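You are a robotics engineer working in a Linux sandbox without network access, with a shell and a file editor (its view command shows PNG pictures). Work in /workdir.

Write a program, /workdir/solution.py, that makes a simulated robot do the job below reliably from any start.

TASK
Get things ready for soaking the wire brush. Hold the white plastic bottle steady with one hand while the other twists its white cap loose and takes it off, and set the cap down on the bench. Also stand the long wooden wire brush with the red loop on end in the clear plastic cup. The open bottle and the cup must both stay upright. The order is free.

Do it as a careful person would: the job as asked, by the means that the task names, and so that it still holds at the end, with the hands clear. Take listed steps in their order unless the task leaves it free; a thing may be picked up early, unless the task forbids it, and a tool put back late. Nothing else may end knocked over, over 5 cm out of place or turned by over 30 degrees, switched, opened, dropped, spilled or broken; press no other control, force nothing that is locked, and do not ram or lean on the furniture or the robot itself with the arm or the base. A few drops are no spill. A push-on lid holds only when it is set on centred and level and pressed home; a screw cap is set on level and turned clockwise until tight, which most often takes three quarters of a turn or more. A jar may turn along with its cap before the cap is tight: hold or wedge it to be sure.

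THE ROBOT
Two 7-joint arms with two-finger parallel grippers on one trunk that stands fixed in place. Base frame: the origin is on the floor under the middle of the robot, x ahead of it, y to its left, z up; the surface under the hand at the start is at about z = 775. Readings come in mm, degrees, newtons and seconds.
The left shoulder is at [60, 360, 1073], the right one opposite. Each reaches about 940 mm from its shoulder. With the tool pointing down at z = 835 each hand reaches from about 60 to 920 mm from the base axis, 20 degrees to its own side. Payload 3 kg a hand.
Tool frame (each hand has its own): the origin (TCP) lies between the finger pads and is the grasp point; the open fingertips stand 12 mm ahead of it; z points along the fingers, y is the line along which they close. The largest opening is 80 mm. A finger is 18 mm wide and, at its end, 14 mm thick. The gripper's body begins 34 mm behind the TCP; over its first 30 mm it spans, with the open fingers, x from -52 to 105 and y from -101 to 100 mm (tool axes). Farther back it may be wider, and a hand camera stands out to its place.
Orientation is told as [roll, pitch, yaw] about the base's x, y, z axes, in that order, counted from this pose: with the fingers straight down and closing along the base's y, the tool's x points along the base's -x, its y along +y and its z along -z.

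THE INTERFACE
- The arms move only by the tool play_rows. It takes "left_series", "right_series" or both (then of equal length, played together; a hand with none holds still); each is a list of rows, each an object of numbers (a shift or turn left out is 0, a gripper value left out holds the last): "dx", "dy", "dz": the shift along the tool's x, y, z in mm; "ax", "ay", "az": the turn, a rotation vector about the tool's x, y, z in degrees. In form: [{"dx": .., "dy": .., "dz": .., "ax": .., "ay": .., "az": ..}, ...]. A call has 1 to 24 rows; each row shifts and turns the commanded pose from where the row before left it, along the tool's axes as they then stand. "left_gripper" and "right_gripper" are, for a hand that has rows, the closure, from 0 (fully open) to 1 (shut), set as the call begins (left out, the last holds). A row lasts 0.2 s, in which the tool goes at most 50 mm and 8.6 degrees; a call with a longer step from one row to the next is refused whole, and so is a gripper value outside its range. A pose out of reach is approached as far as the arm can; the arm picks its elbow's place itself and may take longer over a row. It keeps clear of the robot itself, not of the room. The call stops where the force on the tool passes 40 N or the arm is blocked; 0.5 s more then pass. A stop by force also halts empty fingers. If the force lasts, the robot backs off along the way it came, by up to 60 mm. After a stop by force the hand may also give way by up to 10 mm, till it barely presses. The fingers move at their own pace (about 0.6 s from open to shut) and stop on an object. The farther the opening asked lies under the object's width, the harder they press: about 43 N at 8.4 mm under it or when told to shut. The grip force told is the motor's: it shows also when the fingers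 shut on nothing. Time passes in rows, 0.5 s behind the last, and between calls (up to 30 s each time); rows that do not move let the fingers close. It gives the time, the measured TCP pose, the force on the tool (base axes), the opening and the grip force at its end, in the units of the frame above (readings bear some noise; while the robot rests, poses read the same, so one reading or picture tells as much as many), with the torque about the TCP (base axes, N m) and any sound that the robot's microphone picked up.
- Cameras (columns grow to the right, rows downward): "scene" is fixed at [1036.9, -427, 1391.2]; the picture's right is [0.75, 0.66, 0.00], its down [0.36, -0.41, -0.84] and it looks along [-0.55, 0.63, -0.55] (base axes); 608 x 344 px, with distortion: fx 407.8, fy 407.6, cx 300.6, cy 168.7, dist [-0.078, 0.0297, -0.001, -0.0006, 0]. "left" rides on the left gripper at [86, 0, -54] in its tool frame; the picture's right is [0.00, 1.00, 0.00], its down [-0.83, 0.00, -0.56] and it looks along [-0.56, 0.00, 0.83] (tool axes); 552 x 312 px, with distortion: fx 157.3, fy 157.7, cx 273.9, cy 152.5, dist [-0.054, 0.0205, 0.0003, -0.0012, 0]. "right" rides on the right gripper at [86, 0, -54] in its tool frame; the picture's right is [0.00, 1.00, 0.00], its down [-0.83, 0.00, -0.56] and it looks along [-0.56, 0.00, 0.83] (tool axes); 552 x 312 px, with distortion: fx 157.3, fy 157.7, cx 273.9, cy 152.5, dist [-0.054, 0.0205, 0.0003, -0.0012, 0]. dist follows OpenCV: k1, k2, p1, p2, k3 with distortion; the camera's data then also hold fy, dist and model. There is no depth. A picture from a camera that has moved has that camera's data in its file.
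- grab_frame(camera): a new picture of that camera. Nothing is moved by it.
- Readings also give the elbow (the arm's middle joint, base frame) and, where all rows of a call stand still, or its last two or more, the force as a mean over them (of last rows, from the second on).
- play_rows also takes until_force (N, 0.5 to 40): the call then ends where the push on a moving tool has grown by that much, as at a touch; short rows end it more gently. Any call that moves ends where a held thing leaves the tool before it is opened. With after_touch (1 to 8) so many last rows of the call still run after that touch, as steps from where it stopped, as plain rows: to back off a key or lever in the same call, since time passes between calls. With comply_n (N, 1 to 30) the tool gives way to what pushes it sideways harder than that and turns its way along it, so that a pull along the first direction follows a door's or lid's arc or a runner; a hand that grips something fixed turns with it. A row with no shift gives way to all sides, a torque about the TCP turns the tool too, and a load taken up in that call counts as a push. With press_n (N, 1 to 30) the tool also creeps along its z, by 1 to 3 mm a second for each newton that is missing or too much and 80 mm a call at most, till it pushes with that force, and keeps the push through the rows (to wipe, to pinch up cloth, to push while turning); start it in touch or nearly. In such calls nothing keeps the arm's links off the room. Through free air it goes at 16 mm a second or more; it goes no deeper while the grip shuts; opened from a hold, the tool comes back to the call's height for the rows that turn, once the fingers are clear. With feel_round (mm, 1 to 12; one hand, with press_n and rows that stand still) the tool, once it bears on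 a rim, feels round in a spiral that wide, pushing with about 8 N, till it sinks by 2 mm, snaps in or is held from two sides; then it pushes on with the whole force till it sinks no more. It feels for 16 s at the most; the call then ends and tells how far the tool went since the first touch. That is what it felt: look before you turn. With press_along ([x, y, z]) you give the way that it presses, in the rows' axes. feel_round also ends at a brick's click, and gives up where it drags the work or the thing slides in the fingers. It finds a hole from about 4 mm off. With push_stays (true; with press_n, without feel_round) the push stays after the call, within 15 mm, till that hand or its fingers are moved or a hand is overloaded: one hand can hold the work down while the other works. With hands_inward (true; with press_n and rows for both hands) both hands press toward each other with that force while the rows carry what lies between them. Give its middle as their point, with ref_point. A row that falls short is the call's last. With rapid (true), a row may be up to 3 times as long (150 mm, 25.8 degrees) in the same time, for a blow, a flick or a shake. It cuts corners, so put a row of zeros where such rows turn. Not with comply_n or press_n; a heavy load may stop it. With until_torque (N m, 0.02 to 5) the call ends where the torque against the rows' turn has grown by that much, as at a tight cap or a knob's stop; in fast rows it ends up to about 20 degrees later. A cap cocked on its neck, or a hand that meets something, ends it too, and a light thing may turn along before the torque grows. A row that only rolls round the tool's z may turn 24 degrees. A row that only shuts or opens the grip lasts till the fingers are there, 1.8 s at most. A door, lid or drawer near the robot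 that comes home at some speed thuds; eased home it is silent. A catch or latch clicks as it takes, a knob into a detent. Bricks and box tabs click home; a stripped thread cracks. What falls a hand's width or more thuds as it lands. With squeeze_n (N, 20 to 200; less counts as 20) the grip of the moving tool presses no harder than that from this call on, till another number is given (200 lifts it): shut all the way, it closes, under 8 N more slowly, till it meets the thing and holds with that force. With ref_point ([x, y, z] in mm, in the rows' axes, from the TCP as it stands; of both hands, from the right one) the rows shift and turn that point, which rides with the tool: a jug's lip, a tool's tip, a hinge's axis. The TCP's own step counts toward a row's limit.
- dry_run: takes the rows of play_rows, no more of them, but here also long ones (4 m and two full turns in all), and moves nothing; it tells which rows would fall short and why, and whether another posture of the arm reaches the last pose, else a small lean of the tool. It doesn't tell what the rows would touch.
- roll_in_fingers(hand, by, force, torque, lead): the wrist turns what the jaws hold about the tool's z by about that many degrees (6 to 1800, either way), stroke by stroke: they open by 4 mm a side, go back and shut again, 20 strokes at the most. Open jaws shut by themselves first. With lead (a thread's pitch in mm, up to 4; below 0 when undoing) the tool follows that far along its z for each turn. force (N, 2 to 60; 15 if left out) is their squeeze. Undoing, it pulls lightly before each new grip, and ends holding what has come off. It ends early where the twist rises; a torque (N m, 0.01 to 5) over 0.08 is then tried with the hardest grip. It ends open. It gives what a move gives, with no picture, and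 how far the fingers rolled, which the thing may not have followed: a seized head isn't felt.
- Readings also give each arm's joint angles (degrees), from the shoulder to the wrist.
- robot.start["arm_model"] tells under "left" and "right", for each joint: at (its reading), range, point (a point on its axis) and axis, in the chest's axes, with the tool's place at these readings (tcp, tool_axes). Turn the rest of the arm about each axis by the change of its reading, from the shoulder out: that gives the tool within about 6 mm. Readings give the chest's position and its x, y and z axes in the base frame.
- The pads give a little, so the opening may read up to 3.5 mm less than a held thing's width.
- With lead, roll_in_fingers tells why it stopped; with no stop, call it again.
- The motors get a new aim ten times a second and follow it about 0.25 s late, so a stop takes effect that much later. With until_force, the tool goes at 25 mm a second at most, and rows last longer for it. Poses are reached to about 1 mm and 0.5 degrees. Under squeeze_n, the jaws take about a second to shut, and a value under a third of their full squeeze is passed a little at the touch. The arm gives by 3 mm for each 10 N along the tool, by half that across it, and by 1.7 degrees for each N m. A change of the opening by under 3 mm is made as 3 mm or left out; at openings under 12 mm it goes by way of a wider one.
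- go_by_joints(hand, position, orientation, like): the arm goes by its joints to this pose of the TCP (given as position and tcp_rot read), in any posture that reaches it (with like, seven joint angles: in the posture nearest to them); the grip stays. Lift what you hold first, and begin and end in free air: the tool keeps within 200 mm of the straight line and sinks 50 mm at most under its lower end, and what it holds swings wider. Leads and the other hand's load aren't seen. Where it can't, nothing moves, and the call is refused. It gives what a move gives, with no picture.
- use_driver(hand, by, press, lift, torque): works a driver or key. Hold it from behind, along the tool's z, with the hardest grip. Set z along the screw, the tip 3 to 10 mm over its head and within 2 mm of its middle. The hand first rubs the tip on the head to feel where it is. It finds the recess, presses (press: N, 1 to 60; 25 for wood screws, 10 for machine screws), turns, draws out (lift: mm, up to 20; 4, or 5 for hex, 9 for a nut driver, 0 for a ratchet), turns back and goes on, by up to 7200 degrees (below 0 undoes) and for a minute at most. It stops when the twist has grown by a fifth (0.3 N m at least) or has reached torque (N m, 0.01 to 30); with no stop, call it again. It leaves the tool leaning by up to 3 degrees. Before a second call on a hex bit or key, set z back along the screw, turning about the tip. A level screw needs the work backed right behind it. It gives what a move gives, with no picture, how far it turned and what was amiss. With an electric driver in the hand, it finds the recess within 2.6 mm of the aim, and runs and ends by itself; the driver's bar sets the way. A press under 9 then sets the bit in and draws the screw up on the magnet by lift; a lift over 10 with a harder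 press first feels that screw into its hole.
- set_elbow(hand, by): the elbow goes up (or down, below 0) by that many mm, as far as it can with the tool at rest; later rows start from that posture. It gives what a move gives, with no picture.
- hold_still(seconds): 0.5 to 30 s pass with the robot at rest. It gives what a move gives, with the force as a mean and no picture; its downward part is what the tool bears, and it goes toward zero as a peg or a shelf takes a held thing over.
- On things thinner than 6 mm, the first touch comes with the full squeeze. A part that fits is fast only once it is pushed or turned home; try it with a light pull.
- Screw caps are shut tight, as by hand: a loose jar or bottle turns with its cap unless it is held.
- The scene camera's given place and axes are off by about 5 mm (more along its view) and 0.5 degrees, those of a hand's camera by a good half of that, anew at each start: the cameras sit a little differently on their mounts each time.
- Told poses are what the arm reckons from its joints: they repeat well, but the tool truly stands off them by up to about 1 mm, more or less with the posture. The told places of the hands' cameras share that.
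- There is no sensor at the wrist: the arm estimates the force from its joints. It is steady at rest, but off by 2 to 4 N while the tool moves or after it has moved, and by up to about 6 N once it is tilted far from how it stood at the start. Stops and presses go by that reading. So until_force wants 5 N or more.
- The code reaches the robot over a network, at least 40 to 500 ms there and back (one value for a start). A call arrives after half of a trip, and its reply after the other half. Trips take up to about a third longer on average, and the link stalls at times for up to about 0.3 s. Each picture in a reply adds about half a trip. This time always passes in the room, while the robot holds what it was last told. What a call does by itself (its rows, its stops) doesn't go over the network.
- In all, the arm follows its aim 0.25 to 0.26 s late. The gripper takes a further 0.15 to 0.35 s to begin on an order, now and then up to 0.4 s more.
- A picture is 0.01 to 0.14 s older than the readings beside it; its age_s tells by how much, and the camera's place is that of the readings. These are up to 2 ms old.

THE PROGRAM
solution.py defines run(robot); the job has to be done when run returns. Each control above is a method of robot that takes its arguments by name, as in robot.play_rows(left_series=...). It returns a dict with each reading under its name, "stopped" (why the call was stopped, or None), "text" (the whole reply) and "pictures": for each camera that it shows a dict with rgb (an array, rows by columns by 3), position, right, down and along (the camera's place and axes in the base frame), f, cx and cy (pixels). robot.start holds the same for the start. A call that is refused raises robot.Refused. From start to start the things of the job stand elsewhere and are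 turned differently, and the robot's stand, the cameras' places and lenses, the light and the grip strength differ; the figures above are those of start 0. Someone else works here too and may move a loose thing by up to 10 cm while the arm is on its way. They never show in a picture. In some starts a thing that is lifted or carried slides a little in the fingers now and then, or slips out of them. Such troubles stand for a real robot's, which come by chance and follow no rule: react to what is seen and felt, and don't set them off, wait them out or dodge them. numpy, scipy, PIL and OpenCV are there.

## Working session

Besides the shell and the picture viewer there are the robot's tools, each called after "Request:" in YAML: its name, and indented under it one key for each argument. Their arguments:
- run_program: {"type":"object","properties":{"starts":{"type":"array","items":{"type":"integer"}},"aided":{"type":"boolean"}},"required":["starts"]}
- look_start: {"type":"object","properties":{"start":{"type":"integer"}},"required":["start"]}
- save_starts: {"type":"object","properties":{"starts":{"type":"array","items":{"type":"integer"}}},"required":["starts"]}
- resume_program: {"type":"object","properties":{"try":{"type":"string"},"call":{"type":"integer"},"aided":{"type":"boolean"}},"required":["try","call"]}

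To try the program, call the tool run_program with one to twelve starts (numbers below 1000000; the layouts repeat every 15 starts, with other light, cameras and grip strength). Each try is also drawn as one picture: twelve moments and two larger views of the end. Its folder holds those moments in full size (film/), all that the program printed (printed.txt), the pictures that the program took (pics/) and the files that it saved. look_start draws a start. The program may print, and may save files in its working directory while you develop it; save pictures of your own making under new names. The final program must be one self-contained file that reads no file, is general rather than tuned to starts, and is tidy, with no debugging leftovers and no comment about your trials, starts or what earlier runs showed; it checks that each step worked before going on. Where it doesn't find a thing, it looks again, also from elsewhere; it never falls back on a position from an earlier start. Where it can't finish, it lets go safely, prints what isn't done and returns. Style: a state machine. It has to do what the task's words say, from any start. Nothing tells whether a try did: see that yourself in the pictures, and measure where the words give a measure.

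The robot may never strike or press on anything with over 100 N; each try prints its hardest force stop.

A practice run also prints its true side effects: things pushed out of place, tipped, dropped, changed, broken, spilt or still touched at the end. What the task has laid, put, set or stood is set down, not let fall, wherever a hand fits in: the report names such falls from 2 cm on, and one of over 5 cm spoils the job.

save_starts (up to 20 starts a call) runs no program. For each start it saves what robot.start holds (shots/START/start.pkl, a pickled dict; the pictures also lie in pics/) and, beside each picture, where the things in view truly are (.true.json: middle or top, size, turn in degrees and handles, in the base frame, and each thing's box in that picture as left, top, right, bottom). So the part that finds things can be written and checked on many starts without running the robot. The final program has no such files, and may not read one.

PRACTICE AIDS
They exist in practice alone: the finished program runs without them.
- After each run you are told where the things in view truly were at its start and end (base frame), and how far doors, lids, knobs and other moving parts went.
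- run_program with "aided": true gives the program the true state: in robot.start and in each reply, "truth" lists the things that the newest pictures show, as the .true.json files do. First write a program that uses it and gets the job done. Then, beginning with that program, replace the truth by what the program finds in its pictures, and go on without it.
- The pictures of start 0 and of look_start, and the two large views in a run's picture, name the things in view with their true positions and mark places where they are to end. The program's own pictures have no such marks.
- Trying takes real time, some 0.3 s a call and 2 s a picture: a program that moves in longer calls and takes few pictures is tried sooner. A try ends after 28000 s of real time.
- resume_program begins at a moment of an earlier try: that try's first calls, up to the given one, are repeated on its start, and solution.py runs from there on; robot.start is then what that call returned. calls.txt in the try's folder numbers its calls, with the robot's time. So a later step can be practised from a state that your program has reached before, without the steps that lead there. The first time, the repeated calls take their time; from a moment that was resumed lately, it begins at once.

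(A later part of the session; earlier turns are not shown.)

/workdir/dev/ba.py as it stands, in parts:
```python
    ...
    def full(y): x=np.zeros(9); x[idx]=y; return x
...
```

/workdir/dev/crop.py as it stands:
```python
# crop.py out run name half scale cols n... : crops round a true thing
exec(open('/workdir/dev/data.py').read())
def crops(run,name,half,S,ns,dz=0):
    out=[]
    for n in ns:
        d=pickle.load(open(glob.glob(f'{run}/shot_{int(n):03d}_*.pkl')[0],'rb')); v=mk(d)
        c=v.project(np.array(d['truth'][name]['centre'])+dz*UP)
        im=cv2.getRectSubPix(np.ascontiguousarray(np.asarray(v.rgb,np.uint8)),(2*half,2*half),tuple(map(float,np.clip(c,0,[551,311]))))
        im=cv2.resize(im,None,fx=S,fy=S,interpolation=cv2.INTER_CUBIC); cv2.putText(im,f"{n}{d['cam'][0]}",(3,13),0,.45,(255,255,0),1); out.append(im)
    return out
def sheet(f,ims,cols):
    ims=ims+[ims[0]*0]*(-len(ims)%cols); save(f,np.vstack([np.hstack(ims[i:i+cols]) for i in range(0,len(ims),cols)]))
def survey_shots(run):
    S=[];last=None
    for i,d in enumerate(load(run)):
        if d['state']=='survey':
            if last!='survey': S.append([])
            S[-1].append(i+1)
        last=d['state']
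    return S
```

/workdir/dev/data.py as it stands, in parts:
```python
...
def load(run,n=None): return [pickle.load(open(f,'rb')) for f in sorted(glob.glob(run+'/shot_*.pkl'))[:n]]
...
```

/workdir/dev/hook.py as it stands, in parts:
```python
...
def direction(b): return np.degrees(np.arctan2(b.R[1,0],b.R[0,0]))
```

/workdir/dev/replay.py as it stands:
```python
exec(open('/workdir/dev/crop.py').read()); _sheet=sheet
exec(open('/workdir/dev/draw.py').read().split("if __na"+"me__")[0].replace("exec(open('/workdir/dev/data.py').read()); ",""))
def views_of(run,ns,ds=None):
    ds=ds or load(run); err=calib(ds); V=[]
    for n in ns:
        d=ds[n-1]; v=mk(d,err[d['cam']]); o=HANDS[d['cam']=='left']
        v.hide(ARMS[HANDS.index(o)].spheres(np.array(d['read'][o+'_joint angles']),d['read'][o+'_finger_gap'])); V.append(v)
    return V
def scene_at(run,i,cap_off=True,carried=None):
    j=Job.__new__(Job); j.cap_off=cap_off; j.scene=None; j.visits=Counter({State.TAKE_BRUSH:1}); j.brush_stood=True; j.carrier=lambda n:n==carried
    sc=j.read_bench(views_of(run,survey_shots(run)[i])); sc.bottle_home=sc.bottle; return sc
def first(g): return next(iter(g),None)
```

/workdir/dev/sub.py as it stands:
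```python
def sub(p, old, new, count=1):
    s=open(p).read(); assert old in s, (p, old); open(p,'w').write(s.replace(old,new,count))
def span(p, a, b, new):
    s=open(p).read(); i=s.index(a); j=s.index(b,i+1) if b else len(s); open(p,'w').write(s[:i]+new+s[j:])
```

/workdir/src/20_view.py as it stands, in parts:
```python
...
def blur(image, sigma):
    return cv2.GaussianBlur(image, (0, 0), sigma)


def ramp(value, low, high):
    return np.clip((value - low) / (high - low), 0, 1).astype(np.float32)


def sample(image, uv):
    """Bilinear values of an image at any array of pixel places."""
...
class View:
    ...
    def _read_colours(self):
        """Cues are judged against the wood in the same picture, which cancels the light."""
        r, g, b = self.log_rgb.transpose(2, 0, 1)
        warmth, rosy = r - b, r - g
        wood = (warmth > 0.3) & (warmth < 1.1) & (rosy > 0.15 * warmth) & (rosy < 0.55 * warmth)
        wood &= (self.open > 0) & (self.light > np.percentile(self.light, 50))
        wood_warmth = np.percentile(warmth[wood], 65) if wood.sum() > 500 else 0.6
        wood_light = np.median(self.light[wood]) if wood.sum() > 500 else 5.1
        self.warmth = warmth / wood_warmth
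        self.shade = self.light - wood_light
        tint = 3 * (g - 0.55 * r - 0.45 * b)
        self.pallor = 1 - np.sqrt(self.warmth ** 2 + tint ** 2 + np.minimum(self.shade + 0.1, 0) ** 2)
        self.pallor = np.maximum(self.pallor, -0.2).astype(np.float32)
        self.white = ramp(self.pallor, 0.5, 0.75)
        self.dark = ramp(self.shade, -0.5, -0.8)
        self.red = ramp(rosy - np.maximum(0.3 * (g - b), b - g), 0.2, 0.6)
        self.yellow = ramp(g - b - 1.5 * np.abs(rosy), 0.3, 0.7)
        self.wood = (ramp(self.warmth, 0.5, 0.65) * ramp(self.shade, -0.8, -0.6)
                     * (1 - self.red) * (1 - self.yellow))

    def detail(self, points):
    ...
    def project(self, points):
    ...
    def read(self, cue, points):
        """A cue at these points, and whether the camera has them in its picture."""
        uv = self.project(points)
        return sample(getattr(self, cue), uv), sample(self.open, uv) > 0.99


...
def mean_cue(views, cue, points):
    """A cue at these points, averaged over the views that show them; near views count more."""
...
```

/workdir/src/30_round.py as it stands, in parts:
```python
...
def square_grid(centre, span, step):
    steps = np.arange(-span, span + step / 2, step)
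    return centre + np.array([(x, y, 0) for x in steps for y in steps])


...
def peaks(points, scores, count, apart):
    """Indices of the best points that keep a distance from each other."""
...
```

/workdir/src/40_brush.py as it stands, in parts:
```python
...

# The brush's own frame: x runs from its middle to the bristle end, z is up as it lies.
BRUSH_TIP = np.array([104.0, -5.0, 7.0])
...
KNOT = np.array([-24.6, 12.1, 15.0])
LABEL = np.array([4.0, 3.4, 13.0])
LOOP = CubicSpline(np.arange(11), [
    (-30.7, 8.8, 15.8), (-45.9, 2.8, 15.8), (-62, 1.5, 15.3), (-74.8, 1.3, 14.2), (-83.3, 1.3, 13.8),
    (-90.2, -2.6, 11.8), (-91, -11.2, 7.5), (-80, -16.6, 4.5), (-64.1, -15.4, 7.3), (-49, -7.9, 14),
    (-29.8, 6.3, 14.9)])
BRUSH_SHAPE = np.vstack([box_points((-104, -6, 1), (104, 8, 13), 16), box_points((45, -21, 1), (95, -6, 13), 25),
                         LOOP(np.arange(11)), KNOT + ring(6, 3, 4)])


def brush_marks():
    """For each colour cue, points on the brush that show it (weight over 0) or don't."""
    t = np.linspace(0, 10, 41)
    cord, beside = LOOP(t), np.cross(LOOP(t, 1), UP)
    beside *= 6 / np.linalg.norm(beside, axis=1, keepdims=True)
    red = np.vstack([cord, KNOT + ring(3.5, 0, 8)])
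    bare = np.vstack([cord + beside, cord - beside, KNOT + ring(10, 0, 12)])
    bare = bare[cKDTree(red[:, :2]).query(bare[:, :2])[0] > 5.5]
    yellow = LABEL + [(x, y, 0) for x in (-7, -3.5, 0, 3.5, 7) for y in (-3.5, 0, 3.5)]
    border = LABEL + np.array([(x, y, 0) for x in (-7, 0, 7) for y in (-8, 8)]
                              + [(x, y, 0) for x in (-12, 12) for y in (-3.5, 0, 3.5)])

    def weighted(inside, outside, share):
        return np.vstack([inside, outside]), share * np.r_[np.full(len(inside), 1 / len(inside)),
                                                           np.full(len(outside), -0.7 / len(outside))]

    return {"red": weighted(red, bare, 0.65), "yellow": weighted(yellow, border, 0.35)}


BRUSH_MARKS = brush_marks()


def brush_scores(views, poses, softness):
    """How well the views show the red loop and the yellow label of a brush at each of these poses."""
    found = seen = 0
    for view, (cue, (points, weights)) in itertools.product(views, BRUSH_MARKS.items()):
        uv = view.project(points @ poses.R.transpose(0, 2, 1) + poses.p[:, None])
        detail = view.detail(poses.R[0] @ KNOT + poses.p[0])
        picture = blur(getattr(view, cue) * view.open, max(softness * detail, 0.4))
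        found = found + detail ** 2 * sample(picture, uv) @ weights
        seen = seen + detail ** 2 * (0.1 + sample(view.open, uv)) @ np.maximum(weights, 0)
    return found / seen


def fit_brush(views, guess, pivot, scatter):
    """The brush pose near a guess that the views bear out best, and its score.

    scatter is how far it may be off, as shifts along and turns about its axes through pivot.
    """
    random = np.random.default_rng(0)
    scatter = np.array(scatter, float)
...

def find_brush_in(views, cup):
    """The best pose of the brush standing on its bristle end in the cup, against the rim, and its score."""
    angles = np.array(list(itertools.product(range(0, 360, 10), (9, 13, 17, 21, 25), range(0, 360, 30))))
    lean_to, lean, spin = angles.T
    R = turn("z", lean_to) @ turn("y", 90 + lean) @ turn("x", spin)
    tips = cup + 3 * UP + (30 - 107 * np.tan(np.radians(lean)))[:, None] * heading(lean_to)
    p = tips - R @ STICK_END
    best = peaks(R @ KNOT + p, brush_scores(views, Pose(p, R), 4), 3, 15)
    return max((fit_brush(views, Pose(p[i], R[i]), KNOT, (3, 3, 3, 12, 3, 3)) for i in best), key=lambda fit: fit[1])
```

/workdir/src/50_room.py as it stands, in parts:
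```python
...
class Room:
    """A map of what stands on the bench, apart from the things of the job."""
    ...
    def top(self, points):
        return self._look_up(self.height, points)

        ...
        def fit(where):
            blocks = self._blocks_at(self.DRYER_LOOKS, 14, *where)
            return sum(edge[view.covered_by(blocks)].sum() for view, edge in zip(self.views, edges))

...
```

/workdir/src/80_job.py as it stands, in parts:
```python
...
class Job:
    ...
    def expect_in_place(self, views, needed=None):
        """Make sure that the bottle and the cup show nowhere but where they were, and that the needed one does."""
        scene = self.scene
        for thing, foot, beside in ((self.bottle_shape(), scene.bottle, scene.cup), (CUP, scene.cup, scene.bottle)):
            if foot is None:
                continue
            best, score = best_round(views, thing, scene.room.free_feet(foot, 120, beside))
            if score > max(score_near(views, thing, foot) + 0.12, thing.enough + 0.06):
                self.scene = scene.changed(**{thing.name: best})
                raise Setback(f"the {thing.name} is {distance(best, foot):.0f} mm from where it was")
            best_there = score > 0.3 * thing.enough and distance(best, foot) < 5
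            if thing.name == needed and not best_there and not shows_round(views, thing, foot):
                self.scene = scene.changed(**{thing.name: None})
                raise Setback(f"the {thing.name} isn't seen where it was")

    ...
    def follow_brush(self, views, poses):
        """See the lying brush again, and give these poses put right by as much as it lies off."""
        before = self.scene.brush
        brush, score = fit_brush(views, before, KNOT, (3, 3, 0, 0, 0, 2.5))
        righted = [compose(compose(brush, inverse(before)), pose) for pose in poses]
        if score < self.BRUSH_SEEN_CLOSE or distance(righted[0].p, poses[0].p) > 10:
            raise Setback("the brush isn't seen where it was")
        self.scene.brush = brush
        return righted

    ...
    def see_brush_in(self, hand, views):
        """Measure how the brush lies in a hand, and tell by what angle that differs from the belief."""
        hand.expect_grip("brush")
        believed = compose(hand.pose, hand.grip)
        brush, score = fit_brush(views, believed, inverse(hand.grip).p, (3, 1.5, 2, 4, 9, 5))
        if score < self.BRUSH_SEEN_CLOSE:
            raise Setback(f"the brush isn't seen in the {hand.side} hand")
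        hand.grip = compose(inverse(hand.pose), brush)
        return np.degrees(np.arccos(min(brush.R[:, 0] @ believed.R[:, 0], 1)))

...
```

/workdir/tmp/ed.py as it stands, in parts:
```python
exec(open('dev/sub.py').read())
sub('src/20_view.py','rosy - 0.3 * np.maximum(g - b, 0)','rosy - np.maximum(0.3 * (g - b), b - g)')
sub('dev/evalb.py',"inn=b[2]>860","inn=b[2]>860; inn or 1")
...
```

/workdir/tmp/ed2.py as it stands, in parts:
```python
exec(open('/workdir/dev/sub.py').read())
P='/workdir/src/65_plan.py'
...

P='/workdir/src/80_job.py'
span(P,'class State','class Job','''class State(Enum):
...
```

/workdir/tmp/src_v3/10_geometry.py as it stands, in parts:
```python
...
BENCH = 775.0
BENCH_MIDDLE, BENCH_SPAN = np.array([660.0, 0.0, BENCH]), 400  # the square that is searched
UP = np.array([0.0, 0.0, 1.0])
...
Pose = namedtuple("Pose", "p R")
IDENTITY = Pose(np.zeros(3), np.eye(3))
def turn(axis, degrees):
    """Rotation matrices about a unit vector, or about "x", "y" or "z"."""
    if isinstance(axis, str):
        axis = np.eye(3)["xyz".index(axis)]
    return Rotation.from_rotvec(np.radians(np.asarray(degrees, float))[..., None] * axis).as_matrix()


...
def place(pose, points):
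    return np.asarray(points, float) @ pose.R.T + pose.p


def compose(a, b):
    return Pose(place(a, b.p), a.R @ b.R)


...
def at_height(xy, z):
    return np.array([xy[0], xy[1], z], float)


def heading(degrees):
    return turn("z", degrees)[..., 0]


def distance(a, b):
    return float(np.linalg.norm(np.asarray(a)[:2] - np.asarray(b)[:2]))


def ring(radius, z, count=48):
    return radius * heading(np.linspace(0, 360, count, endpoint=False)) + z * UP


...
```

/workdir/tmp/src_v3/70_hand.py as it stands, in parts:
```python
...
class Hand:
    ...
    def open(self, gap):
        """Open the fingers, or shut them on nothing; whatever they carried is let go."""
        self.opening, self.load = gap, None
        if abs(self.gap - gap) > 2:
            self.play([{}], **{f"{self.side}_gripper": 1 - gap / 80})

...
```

View /workdir/tmp/o.png

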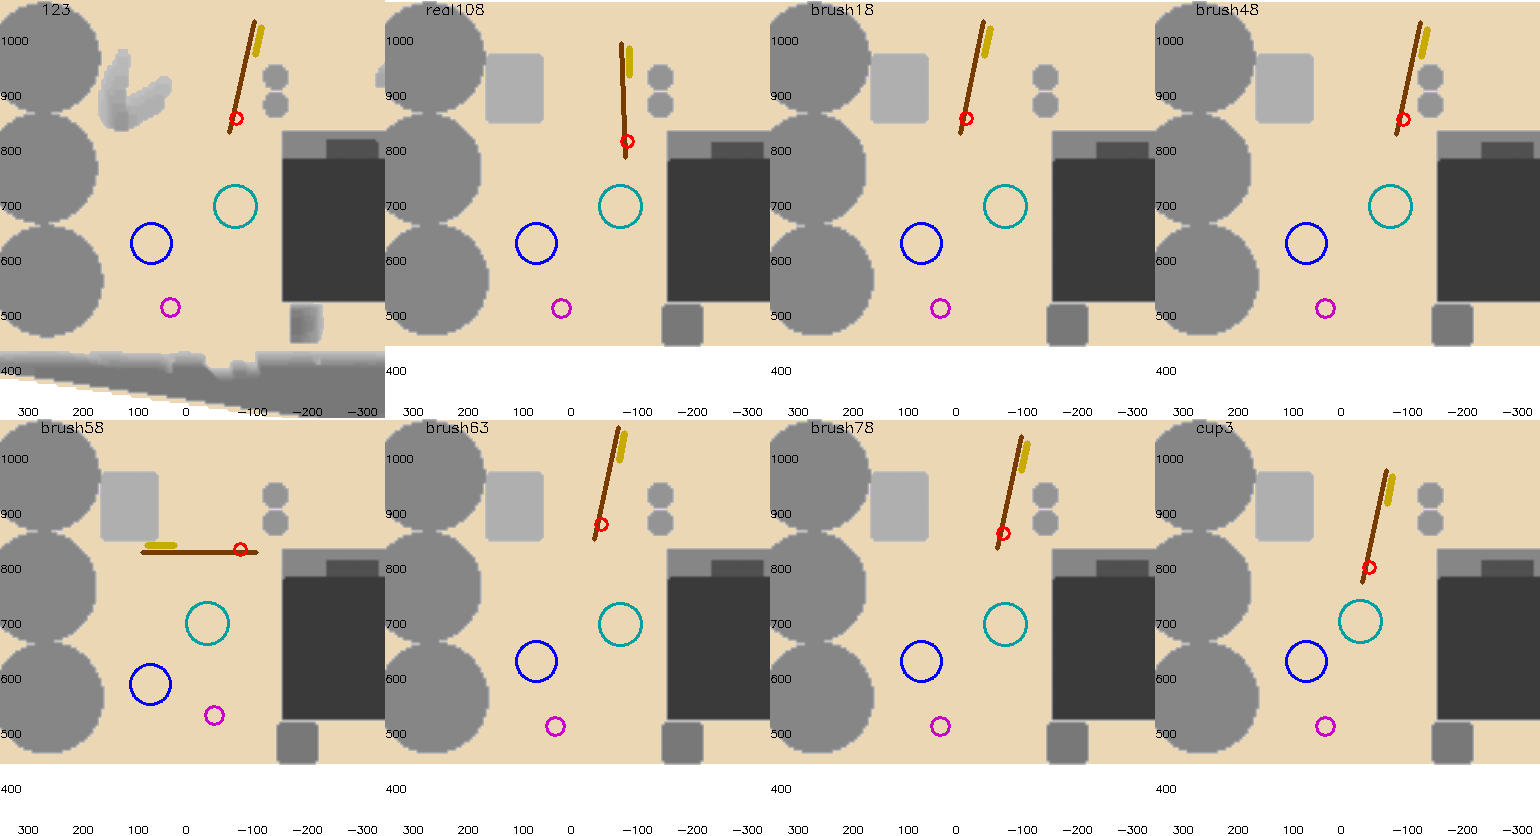

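```bash
cd /workdir && rm -rf tmp/src_v4 && cp -r src tmp/src_v4 && cat dev/sub.py dev/evalb.py && cat > tmp/p1.py <<'E'
exec(open('/workdir/dev/sub.py').read())
sub('src/20_view.py','''        wood_warmth = np.percentile(warmth[wood], 65) if wood.sum() > 500 else 0.6
        wood_light = np.median(self.light[wood]) if wood.sum() > 500 else 5.1
        self.warmth = warmth / wood_warmth
        self.shade = self.light - wood_light
        tint = 3 * (g - 0.55 * r - 0.45 * b)
''','''        tint = 3 * (g - 0.55 * r - 0.45 * b)
        wood_warmth, wood_light, wood_tint = 0.6, 5.1, 0.15
        if wood.sum() > 500:
            wood_warmth = np.percentile(warmth[wood], 65)
            wood_light, wood_tint = np.median(self.light[wood]), np.median(tint[wood])
        self.warmth = warmth / wood_warmth
        self.shade = self.light - wood_light
''')
sub('src/20_view.py','''        self.wood = (ramp(self.warmth, 0.5, 0.65) * ramp(self.shade, -0.8, -0.6)
                     * (1 - self.red) * (1 - self.yellow))
''','''        self.brass = ramp(tint - wood_tint, 0.03, 0.2) * ramp(self.warmth, 0.7, 1.0) * ramp(self.shade, 0.1, -0.1)
        unshaded = self.shade + 0.6 * np.maximum(self.warmth - 1, 0)  # a shadow on wood is warm as well as dark
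        self.wood = ramp(self.warmth, 0.5, 0.65) * ramp(unshaded, -0.8, -0.6) * (1 - self.red) * (1 - self.yellow)
''')
s=open('src/40_brush.py').read()
a=s.index('def brush_marks():'); b=s.index('def find_brush_in(')
s=s[:a]+'''def brush_marks():
    """For the brush's face and for its back, by colour cue: points that show the cue (weight over 0) or don't."""
    t = np.linspace(0, 10, 41)
    cord, aside = LOOP(t), np.cross(LOOP(t, 1), UP)
    aside *= 6 / np.linalg.norm(aside, axis=1, keepdims=True)
    red = np.vstack([cord, KNOT + ring(3.5, 0, 8)])
    bare = np.vstack([cord + aside, cord - aside, KNOT + ring(10, 0, 12)])
    bare = bare[cKDTree(red[:, :2]).query(bare[:, :2])[0] > 5.5]
    peeking = np.vstack([red[red[:, 1] < -10], red[red[:, 1] > 10], red[red[:, 1] > 10]])
    covered = red[np.abs(red[:, 1] - 1) < 3] * [1, 1, 0]

    def patch(middle, half, margin):
        inside = np.array(list(itertools.product(np.linspace(-1, 1, 5), (-1, 0, 1), [0]))) * half
        rim = inside[np.abs(inside[:, :2] / half[:2]).max(1) == 1]
        return middle + inside, middle + rim + margin * np.trunc(rim / half)

    def weighted(inside, outside, share):
        return np.vstack([inside, outside]), share * np.r_[np.full(len(inside), 1 / len(inside)),
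                                                           np.full(len(outside), -0.7 / len(outside))]

    return ({"red": weighted(red, bare, 0.65), "yellow": weighted(*patch(LABEL, (7, 3.5, 1), 4.7), 0.35)},
            {"red": weighted(peeking, np.vstack([bare, covered]), 0.65),
             "brass": weighted(*patch(BRISTLES, (20, 3.5, 1), 8), 0.35)})


BRUSH_MARKS = brush_marks()


def is_overturned(brush):
    return bool(brush.R[2, 2] < 0)


def brush_scores(views, poses, softness):
    """How well the views show the loop, the label and the bristles of a brush at each of these poses."""
    found, seen = np.zeros((2, len(poses.p)))
    for view, (from_behind, marks) in itertools.product(views, enumerate(BRUSH_MARKS)):
        these = (((view.origin - poses.p) * poses.R[:, :, 2]).sum(1) < 0) == from_behind
        detail = view.detail(poses.R[0] @ KNOT + poses.p[0])
        for cue, (points, weights) in marks.items() if these.any() else ():
            uv = view.project(points @ poses.R[these].transpose(0, 2, 1) + poses.p[these, None])
            picture = blur(getattr(view, cue) * view.open, max(softness * detail, 0.4))
            found[these] += detail ** 2 * sample(picture, uv) @ weights
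            seen[these] += detail ** 2 * (0.1 + sample(view.open, uv)) @ np.maximum(weights, 0)
    return found / seen


def fit_brush(views, guess, pivot, scatter, axes):
    """The brush pose near a guess that the views bear out best, and its score.

    scatter is how far it may be off, as shifts along and turns about these axes through its point pivot.
    """
    random = np.random.default_rng(0)
    scatter = np.array(scatter, float)
    mean, shape = np.zeros(6), np.eye(6)
    for softness in (3, 3, 2, 2, 1.5, 1, 0.5, 0.5, 0, 0, 0, 0):
        tries = mean + np.vstack([np.zeros(6), random.normal(size=(900, 6))]) @ shape.T
        R = Rotation.from_rotvec(tries[:, 3:] * scatter[3:] @ axes.T, degrees=True).as_matrix() @ guess.R
        p = place(guess, pivot) + tries[:, :3] * scatter[:3] @ axes.T - R @ pivot
        scores = brush_scores(views, Pose(p, R), softness)
        order = np.argsort(0.004 * scores.max() * (tries ** 2).sum(1) - scores)[:50]
        mean = tries[order].mean(0)
        shape = np.linalg.cholesky(0.7 * np.cov(tries[order].T) + 0.3 * shape @ shape.T)
    return Pose(p[order[0]], R[order[0]]), scores[order[0]]


def fit_lying_brush(views, guess, shift, swing):
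    return fit_brush(views, guess, KNOT, (shift, shift, 0, 0, 0, swing), np.eye(3))


def find_brush(views, room):
    """The best pose of the brush lying on the bench, either way up, and its score."""
    step, yaws, fits = 3.0, np.arange(0, 360, 5), []
    for lie, marks in zip((IDENTITY, OVERTURNED), BRUSH_MARKS):
        pivot = place(lie, [-40, 0, 12])
        cells = square_grid(BENCH_MIDDLE + pivot[2] * UP, BENCH_SPAN + 60, step)
        size = int(round(np.sqrt(len(cells))))
        scores = np.zeros((len(yaws), size, size), np.float32)
        for cue, (points, weights) in marks.items():
            plan = blur(mean_cue(views, cue, cells).reshape(size, size), 0.7)
            for i, yaw in enumerate(yaws):
                spots = np.round((place(lie, points) - pivot) @ turn("z", yaw).T / step).astype(int)
                middle = np.abs(spots).max()
                pattern = np.zeros((2 * middle + 1,) * 2, np.float32)
                np.add.at(pattern, (middle + spots[:, 0], middle + spots[:, 1]), weights)
                scores[i] += cv2.filter2D(plan, -1, pattern, borderType=cv2.BORDER_CONSTANT)
        best_yaw = yaws[scores.argmax(0).ravel()]
        lying_low = np.all([room.top(cells + along * heading(best_yaw)) < BENCH + 50 for along in (-40, 40, 110)], 0)
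        for i in peaks(cells, scores.max(0).ravel() * lying_low, 3, 30):
            R = turn("z", best_yaw[i])
            fits.append(fit_lying_brush(views, compose(Pose(cells[i] - R @ pivot, R), lie), 4, 5))
    return max(fits, key=lambda fit: fit[1])


'''+s[b:]
s=s.replace('''    return max((fit_brush(views, Pose(p[i], R[i]), KNOT, (3, 3, 3, 12, 3, 3)) for i in best), key=lambda fit: fit[1])''',
'''    fits = (fit_brush(views, Pose(p[i], R[i]), KNOT, (3, 3, 3, 12, 3, 3), R[i]) for i in best)
    return max(fits, key=lambda fit: fit[1])''')
s=s.replace('z is up as it lies.','z is up as it lies face up.').replace('LOOP = Cubic','BRISTLES = np.array([72.0, -13.5, 7.0])\nLOOP = Cubic')
s=s.replace('''KNOT + ring(6, 3, 4)])
''','''KNOT + ring(6, 3, 4)])
OVERTURNED = Pose(np.array([0.0, 1.5, 18.0]), turn("x", 168))  # how it rests on its knot and its bristles
''')
open('src/40_brush.py','w').write(s)
sub('src/80_job.py','fit_brush(views, before, KNOT, (3, 3, 0, 0, 0, 2.5))','fit_lying_brush(views, before, 3, 2.5)')
sub('src/80_job.py','(3, 1.5, 2, 4, 9, 5))','(3, 1.5, 2, 4, 9, 5), believed.R)')
sub('src/80_job.py','distance(best, foot) < 5','distance(best, foot) < 15')
E
python tmp/p1.py
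```

```text
def sub(p, old, new, count=1):
    s=open(p).read(); assert old in s, (p, old); open(p,'w').write(s.replace(old,new,count))
def span(p, a, b, new):
    s=open(p).read(); i=s.index(a); j=s.index(b,i+1) if b else len(s); open(p,'w').write(s[:i]+new+s[j:])
# evalb.py part glob... : brush scores in the first and last survey of each run
exec(open('/workdir/dev/replay.py').read())
runs=sorted(r for g in sys.argv[2:] for r in glob.glob(g))
for run in runs[int(sys.argv[1])::2]:
    ds=load(run); S=survey_shots(run)
    if not S or ds[0]['state']!='prepare': continue
    for ns in ([S[0],S[-1]] if len(S)>1 else S):
        V=views_of(run,ns[:6],ds); t=ds[ns[min(5,len(ns)-1)]-1]['truth']; b=np.array(t['brass brush']['centre']); cup=at_height(t['rinse cup']['centre'],BENCH)
        room=Room(V); L,ls=find_brush(V,room); St,ss=find_brush_in(V,cup); inn=b[2]>860; inn or 1
        print(run[5:],'IN ' if inn else 'out',f'lying {ls:.2f} standing {ss:.2f} err {np.linalg.norm(place(St if inn else L,[0,0,11])-b):.0f} {L.p[:2]}',flush=True)
```

```bash
cd /workdir && cat > dev/evalb.py <<'E'
# evalb.py part glob... : brush scores (face up, overturned, standing) in the first and last survey of each run
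exec(open('/workdir/dev/replay.py').read())
runs=sorted(r for g in sys.argv[2:] for r in glob.glob(g))
F=[]; _f=fit_lying_brush
def fit_lying_brush(*a):
    r=_f(*a); F.append(r); return r
for run in runs[int(sys.argv[1])::2]:
    ds=load(run); S=survey_shots(run)
    if not S or ds[0]['state']!='prepare': continue
    for ns in ([S[0],S[-1]] if len(S)>1 else S):
        V=views_of(run,ns[:6],ds); t=ds[ns[min(5,len(ns)-1)]-1]['truth']; b=np.array(t['brass brush']['centre']); cup=at_height(t['rinse cup']['centre'],BENCH)
        F.clear(); t0=time.time(); room=Room(V); find_brush(V,room); St=find_brush_in(V,cup); inn=b[2]>860
        o=[max(F[:3],key=lambda f:f[1]),max(F[3:],key=lambda f:f[1]),St]
        print(run[5:],'IN ' if inn else 'OVR' if t['brass brush'].get('tilt',0)>90 else 'out',*[f"{s:.2f}({np.linalg.norm(place(p,[0,0,11])-b):3.0f})" for p,s in o],f"yaw {(direction(max(o[:2],key=lambda f:f[1])[0])-t['brass brush']['yaw'])%180-90:.1f}" if not inn else o[1][0].p[:2],f'{time.time()-t0:.1f}s',flush=True)
E
export OMP_NUM_THREADS=1; for p in 0 1; do python dev/evalb.py $p 'runs/038*' 'runs/037*' > tmp/eb$p.txt 2>&1 & done; wait; cat tmp/eb0.txt tmp/eb1.txt | sort -k2,2 -k1,1
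```

```text
037_start105 IN  0.07(551) 0.13(344) 0.35(  2) [876.2 232.6] 6.1s
037_start109 IN  0.12( 91) 0.18(293) 0.37(  1) [871. 209.] 6.1s
037_start110 IN  0.07(629) 0.17(404) 0.31(  9) [790.7 177.3] 6.0s
037_start111 IN  0.08(535) 0.15(382) 0.30(  3) [837.5 394.1] 6.1s
037_start113 IN  0.07(523) 0.17(411) 0.43(  2) [ 947.9 -239. ] 6.8s
037_start114 IN  0.09(551) 0.15(407) 0.30(  1) [691.1 419.6] 6.7s
037_start115 IN  0.08(457) 0.17(192) 0.26(  4) [ 891.8 -183.8] 6.5s
037_start116 IN  0.07(499) 0.18(198) 0.35(  4) [ 817.7 -172.5] 6.7s
038_start120 IN  0.07(583) 0.17(179) 0.34(  2) [ 813.5 -103.1] 6.2s
038_start122 IN  0.10(102) 0.17(255) 0.50(  2) [845.9 119.2] 6.0s
038_start124 IN  0.10( 94) 0.17(291) 0.36(  1) [868.1 209.5] 6.1s
038_start125 IN  0.08(624) 0.22(409) 0.43(  1) [767.6 276.2] 5.7s
038_start126 IN  0.09(500) 0.15(390) 0.38(  1) [ 950.  -189.5] 6.5s
038_start127 IN  0.09(104) 0.17(339) 0.57(  3) [789.3 177.9] 6.4s
038_start132 IN  0.10(109) 0.15(359) 0.42(  3) [ 910.7 -144. ] 6.1s
038_start133 IN  0.14(268) 0.24(273) 0.37(  2) [716.6 203.7] 6.7s
038_start134 IN  0.13( 92) 0.14(433) 0.45(  3) [788.7 179.3] 6.8s
038_start121 OVR 0.08(418) 0.35(  1) 0.04(334) yaw 0.3 6.0s
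038_start129 OVR 0.11( 47) 0.43(  1) 0.07(254) yaw 1.1 6.1s
037_start105 out 0.32(  2) 0.27(  9) 0.05(176) yaw -0.0 6.0s
037_start109 out 0.30(  1) 0.22(  8) 0.09(267) yaw -0.4 6.0s
037_start110 out 0.32(  2) 0.25( 15) 0.02(395) yaw -0.4 6.2s
037_start111 out 0.46(  2) 0.30( 30) 0.09(207) yaw 0.1 6.1s
037_start113 out 0.30(  3) 0.28( 15) 0.03(208) yaw 0.5 6.6s
037_start114 out 0.35(  2) 0.23( 15) 0.06(328) yaw -0.7 6.5s
037_start115 out 0.33(  2) 0.27(  9) 0.01(135) yaw -0.2 6.9s
037_start116 out 0.56(  2) 0.31( 13) 0.05(153) yaw -0.4 7.0s
038_start120 out 0.37(  2) 0.30(  9) 0.06(179) yaw -0.8 6.1s
038_start121 out 0.33(  3) 0.29( 95) 0.04(338) yaw -1.0 6.2s
038_start122 out 0.29(  1) 0.22( 12) 0.06(312) yaw 0.1 6.0s
038_start123 out 0.23(  2) 0.23( 26) 0.07(214) yaw 0.4 6.1s
038_start123 out 0.24(  2) 0.23( 27) 0.15(170) yaw 0.1 6.1s
038_start124 out 0.22(  2) 0.16( 10) 0.08(265) yaw -0.7 5.8s
038_start125 out 0.37(  3) 0.23(100) 0.02(395) yaw -0.2 5.9s
038_start126 out 0.51(  2) 0.38(142) 0.09(206) yaw -0.1 6.5s
038_start127 out 0.30(  2) 0.22( 30) 0.06(163) yaw -0.4 6.8s
038_start129 out 0.42(  2) 0.34( 29) 0.07(329) yaw -0.7 6.0s
038_start132 out 0.26(  2) 0.29( 14) 0.04(276) yaw -29.7 6.0s
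038_start133 out 0.28(  2) 0.23( 10) 0.11(143) yaw 0.2 7.0s
038_start134 out 0.25(  2) 0.20( 13) 0.00(373) yaw 0.2 7.0s
```

```bash
cd /workdir && cat > tmp/c6.py <<'E'
exec(open('/workdir/dev/replay.py').read())
runs=sorted(r for g in sys.argv[2:] for r in glob.glob(g))
F=[]; _f=fit_lying_brush
def fit_lying_brush(*a):
    r=_f(*a); F.append(r); return r
t = np.linspace(0, 10, 41); red = np.vstack([LOOP(t), KNOT + ring(3.5, 0, 8)])
P={'arc':('red',red[red[:,1]<-10]),'knot':('red',red[red[:,1]>10]),'cov':('red',red[np.abs(red[:, 1] - 1) < 3] * [1, 1, 0]),'brass':('brass',BRUSH_MARKS[1]['brass'][0][:15]),'rim':('brass',BRUSH_MARKS[1]['brass'][0][15:]),
 'stick':('wood',np.array([(x,1,1) for x in range(-95,96,10)],float))}
for run in runs[int(sys.argv[1])::2]:
    ds=load(run); S=survey_shots(run)
    for ns in ([S[0],S[-1]] if len(S)>1 else S):
      for k in range(0,len(ns),6):
        V=views_of(run,ns[:k+6],ds); t=ds[ns[min(5,len(ns)-1)]-1]['truth']; b=np.array(t['brass brush']['centre'])
        F.clear(); room=Room(V); find_brush(V,room); inn=b[2]>860
        for p,s in sorted(F[3:],key=lambda f:-f[1])[:2]:
          print(run[5:],'IN ' if inn else 'OVR' if t['brass brush'].get('tilt',0)>90 else 'out',f"{s:.2f}({np.linalg.norm(place(p,[0,0,11])-b):3.0f})",*[f"{k}={mean_cue(V,c,place(p,q)).mean():.2f}" for k,(c,q) in P.items()],flush=True)
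E
export OMP_NUM_THREADS=1; for p in 0 1; do python tmp/c6.py $p 'runs/038*' > tmp/eb$p.txt 2>&1 & done; wait; cat tmp/eb0.txt tmp/eb1.txt | sort -k2,2 -k3,3r
```

```text
038_start133 IN  0.24(273) arc=0.57 knot=0.63 cov=0.28 brass=0.13 rim=0.08 stick=0.73
038_start125 IN  0.22(409) arc=0.05 knot=0.29 cov=0.04 brass=0.82 rim=0.56 stick=0.78
038_start133 IN  0.20(275) arc=0.00 knot=0.76 cov=0.03 brass=0.10 rim=0.04 stick=0.87
038_start127 IN  0.17(339) arc=0.00 knot=0.00 cov=0.00 brass=0.91 rim=0.52 stick=0.98
038_start124 IN  0.17(291) arc=0.00 knot=0.00 cov=0.00 brass=0.93 rim=0.52 stick=0.60
038_start124 IN  0.17(278) arc=0.00 knot=0.00 cov=0.00 brass=0.94 rim=0.57 stick=0.97
038_start122 IN  0.17(255) arc=0.00 knot=0.11 cov=0.00 brass=0.83 rim=0.50 stick=0.98
038_start122 IN  0.17(241) arc=0.09 knot=0.00 cov=0.00 brass=0.67 rim=0.27 stick=0.98
038_start120 IN  0.17(179) arc=0.04 knot=0.14 cov=0.10 brass=0.64 rim=0.28 stick=0.77
038_start125 IN  0.16(399) arc=0.00 knot=0.00 cov=0.00 brass=0.85 rim=0.49 stick=0.98
038_start120 IN  0.16(349) arc=0.00 knot=0.00 cov=0.00 brass=0.94 rim=0.59 stick=0.97
038_start126 IN  0.15(390) arc=0.00 knot=0.00 cov=0.00 brass=0.58 rim=0.20 stick=0.54
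038_start132 IN  0.15(377) arc=0.00 knot=0.00 cov=0.00 brass=0.64 rim=0.27 stick=0.39
038_start132 IN  0.15(359) arc=0.00 knot=0.00 cov=0.00 brass=0.68 rim=0.34 stick=0.41
038_start134 IN  0.14(433) arc=0.00 knot=0.00 cov=0.00 brass=0.86 rim=0.59 stick=0.92
038_start126 IN  0.14(364) arc=0.00 knot=0.00 cov=0.00 brass=0.60 rim=0.26 stick=0.46
038_start127 IN  0.14(141) arc=0.00 knot=0.18 cov=0.00 brass=0.42 rim=0.13 stick=0.90
038_start134 IN  0.12(342) arc=0.00 knot=0.00 cov=0.00 brass=0.56 rim=0.22 stick=0.35
038_start129 OVR 0.43(  1) arc=0.31 knot=0.86 cov=0.00 brass=0.41 rim=0.06 stick=0.89
038_start129 OVR 0.40(  1) arc=0.27 knot=0.82 cov=0.00 brass=0.38 rim=0.06 stick=0.91
038_start129 OVR 0.39(  1) arc=0.25 knot=0.82 cov=0.00 brass=0.37 rim=0.05 stick=0.89
038_start121 OVR 0.35(  1) arc=0.29 knot=0.60 cov=0.00 brass=0.35 rim=0.00 stick=0.98
038_start121 OVR 0.30(  1) arc=0.22 knot=0.52 cov=0.00 brass=0.33 rim=0.00 stick=0.99
038_start121 OVR 0.30(  1) arc=0.26 knot=0.49 cov=0.00 brass=0.34 rim=0.00 stick=0.99
038_start129 OVR 0.24( 57) arc=0.00 knot=0.83 cov=0.00 brass=0.16 rim=0.12 stick=0.97
038_start129 OVR 0.23( 57) arc=0.00 knot=0.81 cov=0.00 brass=0.15 rim=0.11 stick=0.98
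038_start129 OVR 0.23( 57) arc=0.00 knot=0.81 cov=0.00 brass=0.17 rim=0.12 stick=0.98
038_start121 OVR 0.19( 52) arc=0.00 knot=0.55 cov=0.00 brass=0.18 rim=0.08 stick=0.82
038_start121 OVR 0.15(225) arc=0.00 knot=0.00 cov=0.00 brass=0.94 rim=0.62 stick=0.80
038_start121 OVR 0.15( 53) arc=0.00 knot=0.46 cov=0.00 brass=0.18 rim=0.12 stick=0.89
038_start126 out 0.38(142) arc=0.00 knot=0.00 cov=0.00 brass=0.96 rim=0.13 stick=0.32
038_start129 out 0.34( 29) arc=0.34 knot=0.00 cov=0.00 brass=0.79 rim=0.02 stick=0.89
038_start126 out 0.31( 28) arc=0.28 knot=0.00 cov=0.00 brass=0.94 rim=0.12 stick=0.92
038_start129 out 0.31( 14) arc=0.00 knot=0.81 cov=0.00 brass=0.43 rim=0.15 stick=0.89
038_start120 out 0.30(  9) arc=0.00 knot=0.76 cov=0.02 brass=0.39 rim=0.07 stick=0.83
038_start121 out 0.29( 95) arc=0.52 knot=0.24 cov=0.12 brass=0.48 rim=0.22 stick=0.93
038_start132 out 0.29( 14) arc=0.00 knot=0.57 cov=0.00 brass=0.54 rim=0.20 stick=0.77
038_start132 out 0.29( 21) arc=0.20 knot=0.00 cov=0.04 brass=0.84 rim=0.12 stick=0.77
038_start120 out 0.26( 16) arc=0.00 knot=0.62 cov=0.02 brass=0.42 rim=0.07 stick=0.88
038_start121 out 0.24( 15) arc=0.00 knot=0.73 cov=0.00 brass=0.24 rim=0.10 stick=0.87
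038_start125 out 0.23(100) arc=0.54 knot=0.38 cov=0.07 brass=0.05 rim=0.04 stick=0.89
038_start123 out 0.23(  8) arc=0.00 knot=0.44 cov=0.00 brass=0.47 rim=0.14 stick=0.91
038_start123 out 0.23( 26) arc=0.00 knot=0.56 cov=0.00 brass=0.51 rim=0.31 stick=0.93
038_start123 out 0.23( 27) arc=0.09 knot=0.00 cov=0.02 brass=0.71 rim=0.05 stick=0.86
038_start125 out 0.23( 14) arc=0.00 knot=0.58 cov=0.00 brass=0.37 rim=0.17 stick=0.84
038_start133 out 0.23( 10) arc=0.00 knot=0.58 cov=0.00 brass=0.32 rim=0.05 stick=0.59
038_start122 out 0.22( 12) arc=0.00 knot=0.57 cov=0.00 brass=0.37 rim=0.12 stick=0.98
038_start122 out 0.22( 31) arc=0.19 knot=0.00 cov=0.00 brass=0.61 rim=0.02 stick=0.98
038_start127 out 0.22(  6) arc=0.00 knot=0.42 cov=0.00 brass=0.47 rim=0.11 stick=0.88
038_start127 out 0.22( 30) arc=0.18 knot=0.00 cov=0.00 brass=0.58 rim=0.04 stick=0.93
038_start123 out 0.21(  7) arc=0.00 knot=0.45 cov=0.00 brass=0.40 rim=0.09 stick=0.87
038_start134 out 0.20( 13) arc=0.00 knot=0.63 cov=0.00 brass=0.19 rim=0.08 stick=0.77
038_start133 out 0.19( 28) arc=0.10 knot=0.00 cov=0.00 brass=0.56 rim=0.02 stick=0.76
038_start134 out 0.18( 94) arc=0.39 knot=0.08 cov=0.08 brass=0.30 rim=0.13 stick=0.87
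038_start124 out 0.16( 10) arc=0.00 knot=0.39 cov=0.00 brass=0.25 rim=0.06 stick=0.77
038_start124 out 0.13(121) arc=0.08 knot=0.00 cov=0.01 brass=0.48 rim=0.17 stick=0.82
```

```bash
cd /workdir && cat > tmp/p2.py <<'E'
exec(open('/workdir/dev/sub.py').read())
f='src/40_brush.py'
span(f,'def brush_marks():','BRUSH_MARKS = ','''def brush_marks():
    """The marks on the brush's face and on its back: a colour cue, with points that show it (weight over 0) or not."""
    t = np.linspace(0, 10, 41)
    cord, aside = LOOP(t), np.cross(LOOP(t, 1), UP)
    aside *= 6 / np.linalg.norm(aside, axis=1, keepdims=True)
    red = np.vstack([cord, KNOT + ring(3.5, 0, 8)])
    bare = np.vstack([cord + aside, cord - aside, KNOT + ring(10, 0, 12)])
    bare = bare[cKDTree(red[:, :2]).query(bare[:, :2])[0] > 5.5]
    not_red = np.vstack([bare, red[np.abs(red[:, 1] - 1) < 3] * [1, 1, 0]])

    def patch(middle, half, margin):
        inside = np.array(list(itertools.product(np.linspace(-1, 1, 5), (-1, 0, 1), [0])))
        rim = inside[np.abs(inside).max(1) == 1]
        return middle + inside * half, middle + rim * half + margin * np.trunc(rim)

    def mark(cue, share, inside, outside):
        weights = np.r_[np.full(len(inside), 1 / len(inside)), np.full(len(outside), -0.7 / len(outside))]
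        return cue, np.vstack([inside, outside]), share * weights

    face = [mark("red", 0.65, red, bare), mark("yellow", 0.35, *patch(LABEL, (7, 3.5, 0), 4.7))]
    back = [mark("red", 0.4, red[red[:, 1] < -10], not_red[not_red[:, 0] < -45]),
            mark("red", 0.3, red[red[:, 1] > 10], not_red[not_red[:, 0] > -45]),
            mark("brass", 0.3, *patch(BRISTLES, (20, 3.5, 0), 8))]
    return face, back


''')
sub(f,'for cue, (points, weights) in marks.items() if these.any() else ():','for cue, points, weights in marks if these.any() else ():')
sub(f,'        for cue, (points, weights) in marks.items():','        for cue, points, weights in marks:')
sub(f,'''            fits.append(fit_lying_brush(views, compose(Pose(cells[i] - R @ pivot, R), lie), 4, 5))
''','''            brush, score = fit_lying_brush(views, compose(Pose(cells[i] - R @ pivot, R), lie), 4, 5)
            fits.append((brush, faintest_mark(views, brush, marks) if is_overturned(brush) else score))
''')
sub(f,'''def find_brush(views, room):
    """The best pose of the brush lying on the bench, either way up, and its score."""
''','''def faintest_mark(views, brush, marks):
    return min(mean_cue(views, cue, place(brush, points)) @ weights / weights[weights > 0].sum()
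               for cue, points, weights in marks)


def find_brush(views, room):
    """The best pose of the brush lying on the bench, and its score; overturned, it has to show all its marks."""
''')
sub('dev/evalb.py','r=_f(*a); F.append(r); return r','r=_f(*a); F.append((r[0],faintest_mark(a[0],r[0],BRUSH_MARKS[1])) if is_overturned(r[0]) else r); return r')
E
python tmp/p2.py; export OMP_NUM_THREADS=1; for p in 0 1; do python dev/evalb.py $p 'runs/03[2-8]*' > tmp/eb$p.txt 2>&1 & done; wait; cat tmp/eb0.txt tmp/eb1.txt | sort -k2,2 -k1,1 | cut -c5-75
```

```text
start12 IN  0.10(107) 0.00(269) 0.46(  1) [848.3 174.9] 7.2s
start7 IN  0.08(602) 0.10(141) 0.38(  1) [ 697.2 -133.8] 7.6s
start106 IN  0.07(489) 0.08(172) 0.36(  1) [645.8 -89.2] 7.2s
start107 IN  0.08(526) 0.00(407) 0.31(  2) [ 913.  -198.1] 7.3s
start109 IN  0.11(840) 0.00(800) 0.07(553) [762.8 -71.6] 7.3s
start13 IN  0.08(584) 0.00(155) 0.33(  2) [ 817.2 -107.6] 7.4s
start105 IN  0.07(551) 0.00(351) 0.35(  2) [873.8 244.1] 6.9s
start109 IN  0.12( 91) 0.00(293) 0.37(  1) [871. 209.] 6.5s
start110 IN  0.07(629) 0.00(404) 0.32(  8) [790.7 177.2] 6.3s
start111 IN  0.08(535) 0.03(382) 0.31(  2) [837.3 394.2] 7.0s
start113 IN  0.07(523) 0.00(267) 0.43(  2) [ 830.6 -145.7] 7.3s
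start114 IN  0.09(551) 0.06(387) 0.29(  1) [719.1 385.2] 6.5s
start115 IN  0.08(457) 0.00(192) 0.26(  4) [ 891.7 -183.8] 7.1s
start116 IN  0.07(499) 0.00(329) 0.36(  3) [ 946.2 -237.4] 7.4s
start120 IN  0.07(583) 0.08(508) 0.33(  2) [834.1 444.7] 7.4s
start122 IN  0.10(102) 0.05(262) 0.50(  2) [860.5 103.6] 7.4s
start124 IN  0.10( 94) 0.00(277) 0.36(  1) [845.4 219.9] 7.2s
start125 IN  0.08(624) 0.03(409) 0.43(  1) [767.6 276. ] 7.2s
start126 IN  0.09(500) 0.00(237) 0.37(  1) [901.6 180.6] 7.1s
start127 IN  0.09(104) 0.00(339) 0.57(  3) [789.2 177.9] 7.2s
start132 IN  0.10(109) 0.00(270) 0.43(  3) [ 766.1 -154.1] 7.2s
start133 IN  0.14(268) 0.07(273) 0.37(  2) [716.4 203.5] 7.8s
start134 IN  0.13( 92) 0.00(433) 0.45(  3) [788.6 179.3] 7.0s
start121 OVR 0.08(418) 0.28(  1) 0.04(342) yaw 0.3 7.1s
start129 OVR 0.11( 47) 0.31(  1) 0.08(255) yaw 1.1 7.1s
start12 out 0.31(  4) 0.03( 48) 0.04(242) yaw -1.4 7.1s
start13 out 0.32(  3) 0.00(148) 0.12(151) yaw -1.0 7.0s
start13 out 0.36(  3) -0.00(103) 0.08(177) yaw -0.5 7.4s
start7 out 0.41(  2) 0.00( 12) 0.06(168) yaw -1.1 7.7s
start105 out 0.18(  2) 0.00(144) 0.05(122) yaw -0.4 7.5s
start105 out 0.32(  2) -0.00(103) 0.06(175) yaw -0.4 7.7s
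start106 out 0.40(  1) 0.26(100) 0.05(337) yaw -0.3 7.4s
start107 out 0.29(  3) 0.00( 13) 0.07(321) yaw -0.4 7.4s
start108 out 0.25(  1) 0.01(101) 0.08(186) yaw -0.4 7.1s
start108 out 0.30(  1) 0.00( 15) 0.13(174) yaw -0.5 7.3s
start109 out 0.30(  1) 0.00( 15) 0.07(272) yaw -0.3 7.3s
start13 out 0.32(  3) 0.00(151) 0.12(133) yaw -0.3 7.2s
start105 out 0.32(  2) 0.00(103) 0.05(176) yaw -0.7 7.2s
start109 out 0.30(  1) 0.00( 15) 0.07(273) yaw -0.4 7.5s
start110 out 0.33(  2) 0.03(101) 0.04(403) yaw -0.7 7.4s
start111 out 0.45(  2) 0.18( 91) 0.08(216) yaw -0.2 7.5s
start113 out 0.31(  3) -0.00( 15) 0.04(209) yaw 0.4 7.0s
start114 out 0.34(  3) 0.00( 98) 0.08(332) yaw -0.5 7.3s
start115 out 0.32(  1) 0.00( 10) 0.01(131) yaw -0.4 6.2s
start116 out 0.55(  2) 0.00( 28) 0.05(151) yaw -0.4 7.3s
start105 out 0.32(  2) 0.00(103) 0.06(176) yaw -0.0 6.8s
start109 out 0.30(  1) 0.00( 15) 0.07(272) yaw -0.4 6.9s
start110 out 0.32(  2) 0.02( 99) 0.04(402) yaw -0.4 6.7s
start111 out 0.46(  2) 0.03(100) 0.08(215) yaw 0.1 6.9s
start113 out 0.30(  3) 0.00( 15) 0.04(208) yaw 0.5 7.4s
start114 out 0.35(  2) 0.00( 99) 0.08(331) yaw -0.7 6.7s
start115 out 0.33(  2) 0.00(  9) 0.02(122) yaw -0.2 6.9s
start116 out 0.56(  2) 0.00( 28) 0.05(152) yaw -0.4 7.4s
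start120 out 0.37(  2) -0.00(105) 0.06(178) yaw -0.8 7.2s
start121 out 0.33(  3) 0.17( 95) 0.04(337) yaw -1.0 7.0s
start122 out 0.29(  1) 0.00( 13) 0.07(321) yaw 0.1 7.5s
start123 out 0.23(  2) 0.00(  7) 0.08(215) yaw 0.4 7.3s
start123 out 0.24(  2) 0.00( 16) 0.16(170) yaw 0.1 7.3s
start124 out 0.22(  2) 0.00( 13) 0.06(305) yaw -0.7 7.0s
start125 out 0.37(  3) 0.03(100) 0.03(389) yaw -0.2 7.6s
start126 out 0.51(  2) 0.04(101) 0.08(205) yaw -0.1 7.1s
start127 out 0.30(  2) 0.00(  9) 0.06(164) yaw -0.4 7.3s
start129 out 0.42(  2) 0.00( 14) 0.08(331) yaw -0.7 7.1s
start132 out 0.26(  2) 0.00( 15) 0.05(277) yaw -0.8 7.5s
start133 out 0.28(  2) 0.00( 10) 0.12(142) yaw 0.2 7.0s
start134 out 0.25(  2) 0.06( 94) 0.00(373) yaw 0.2 7.1s
```

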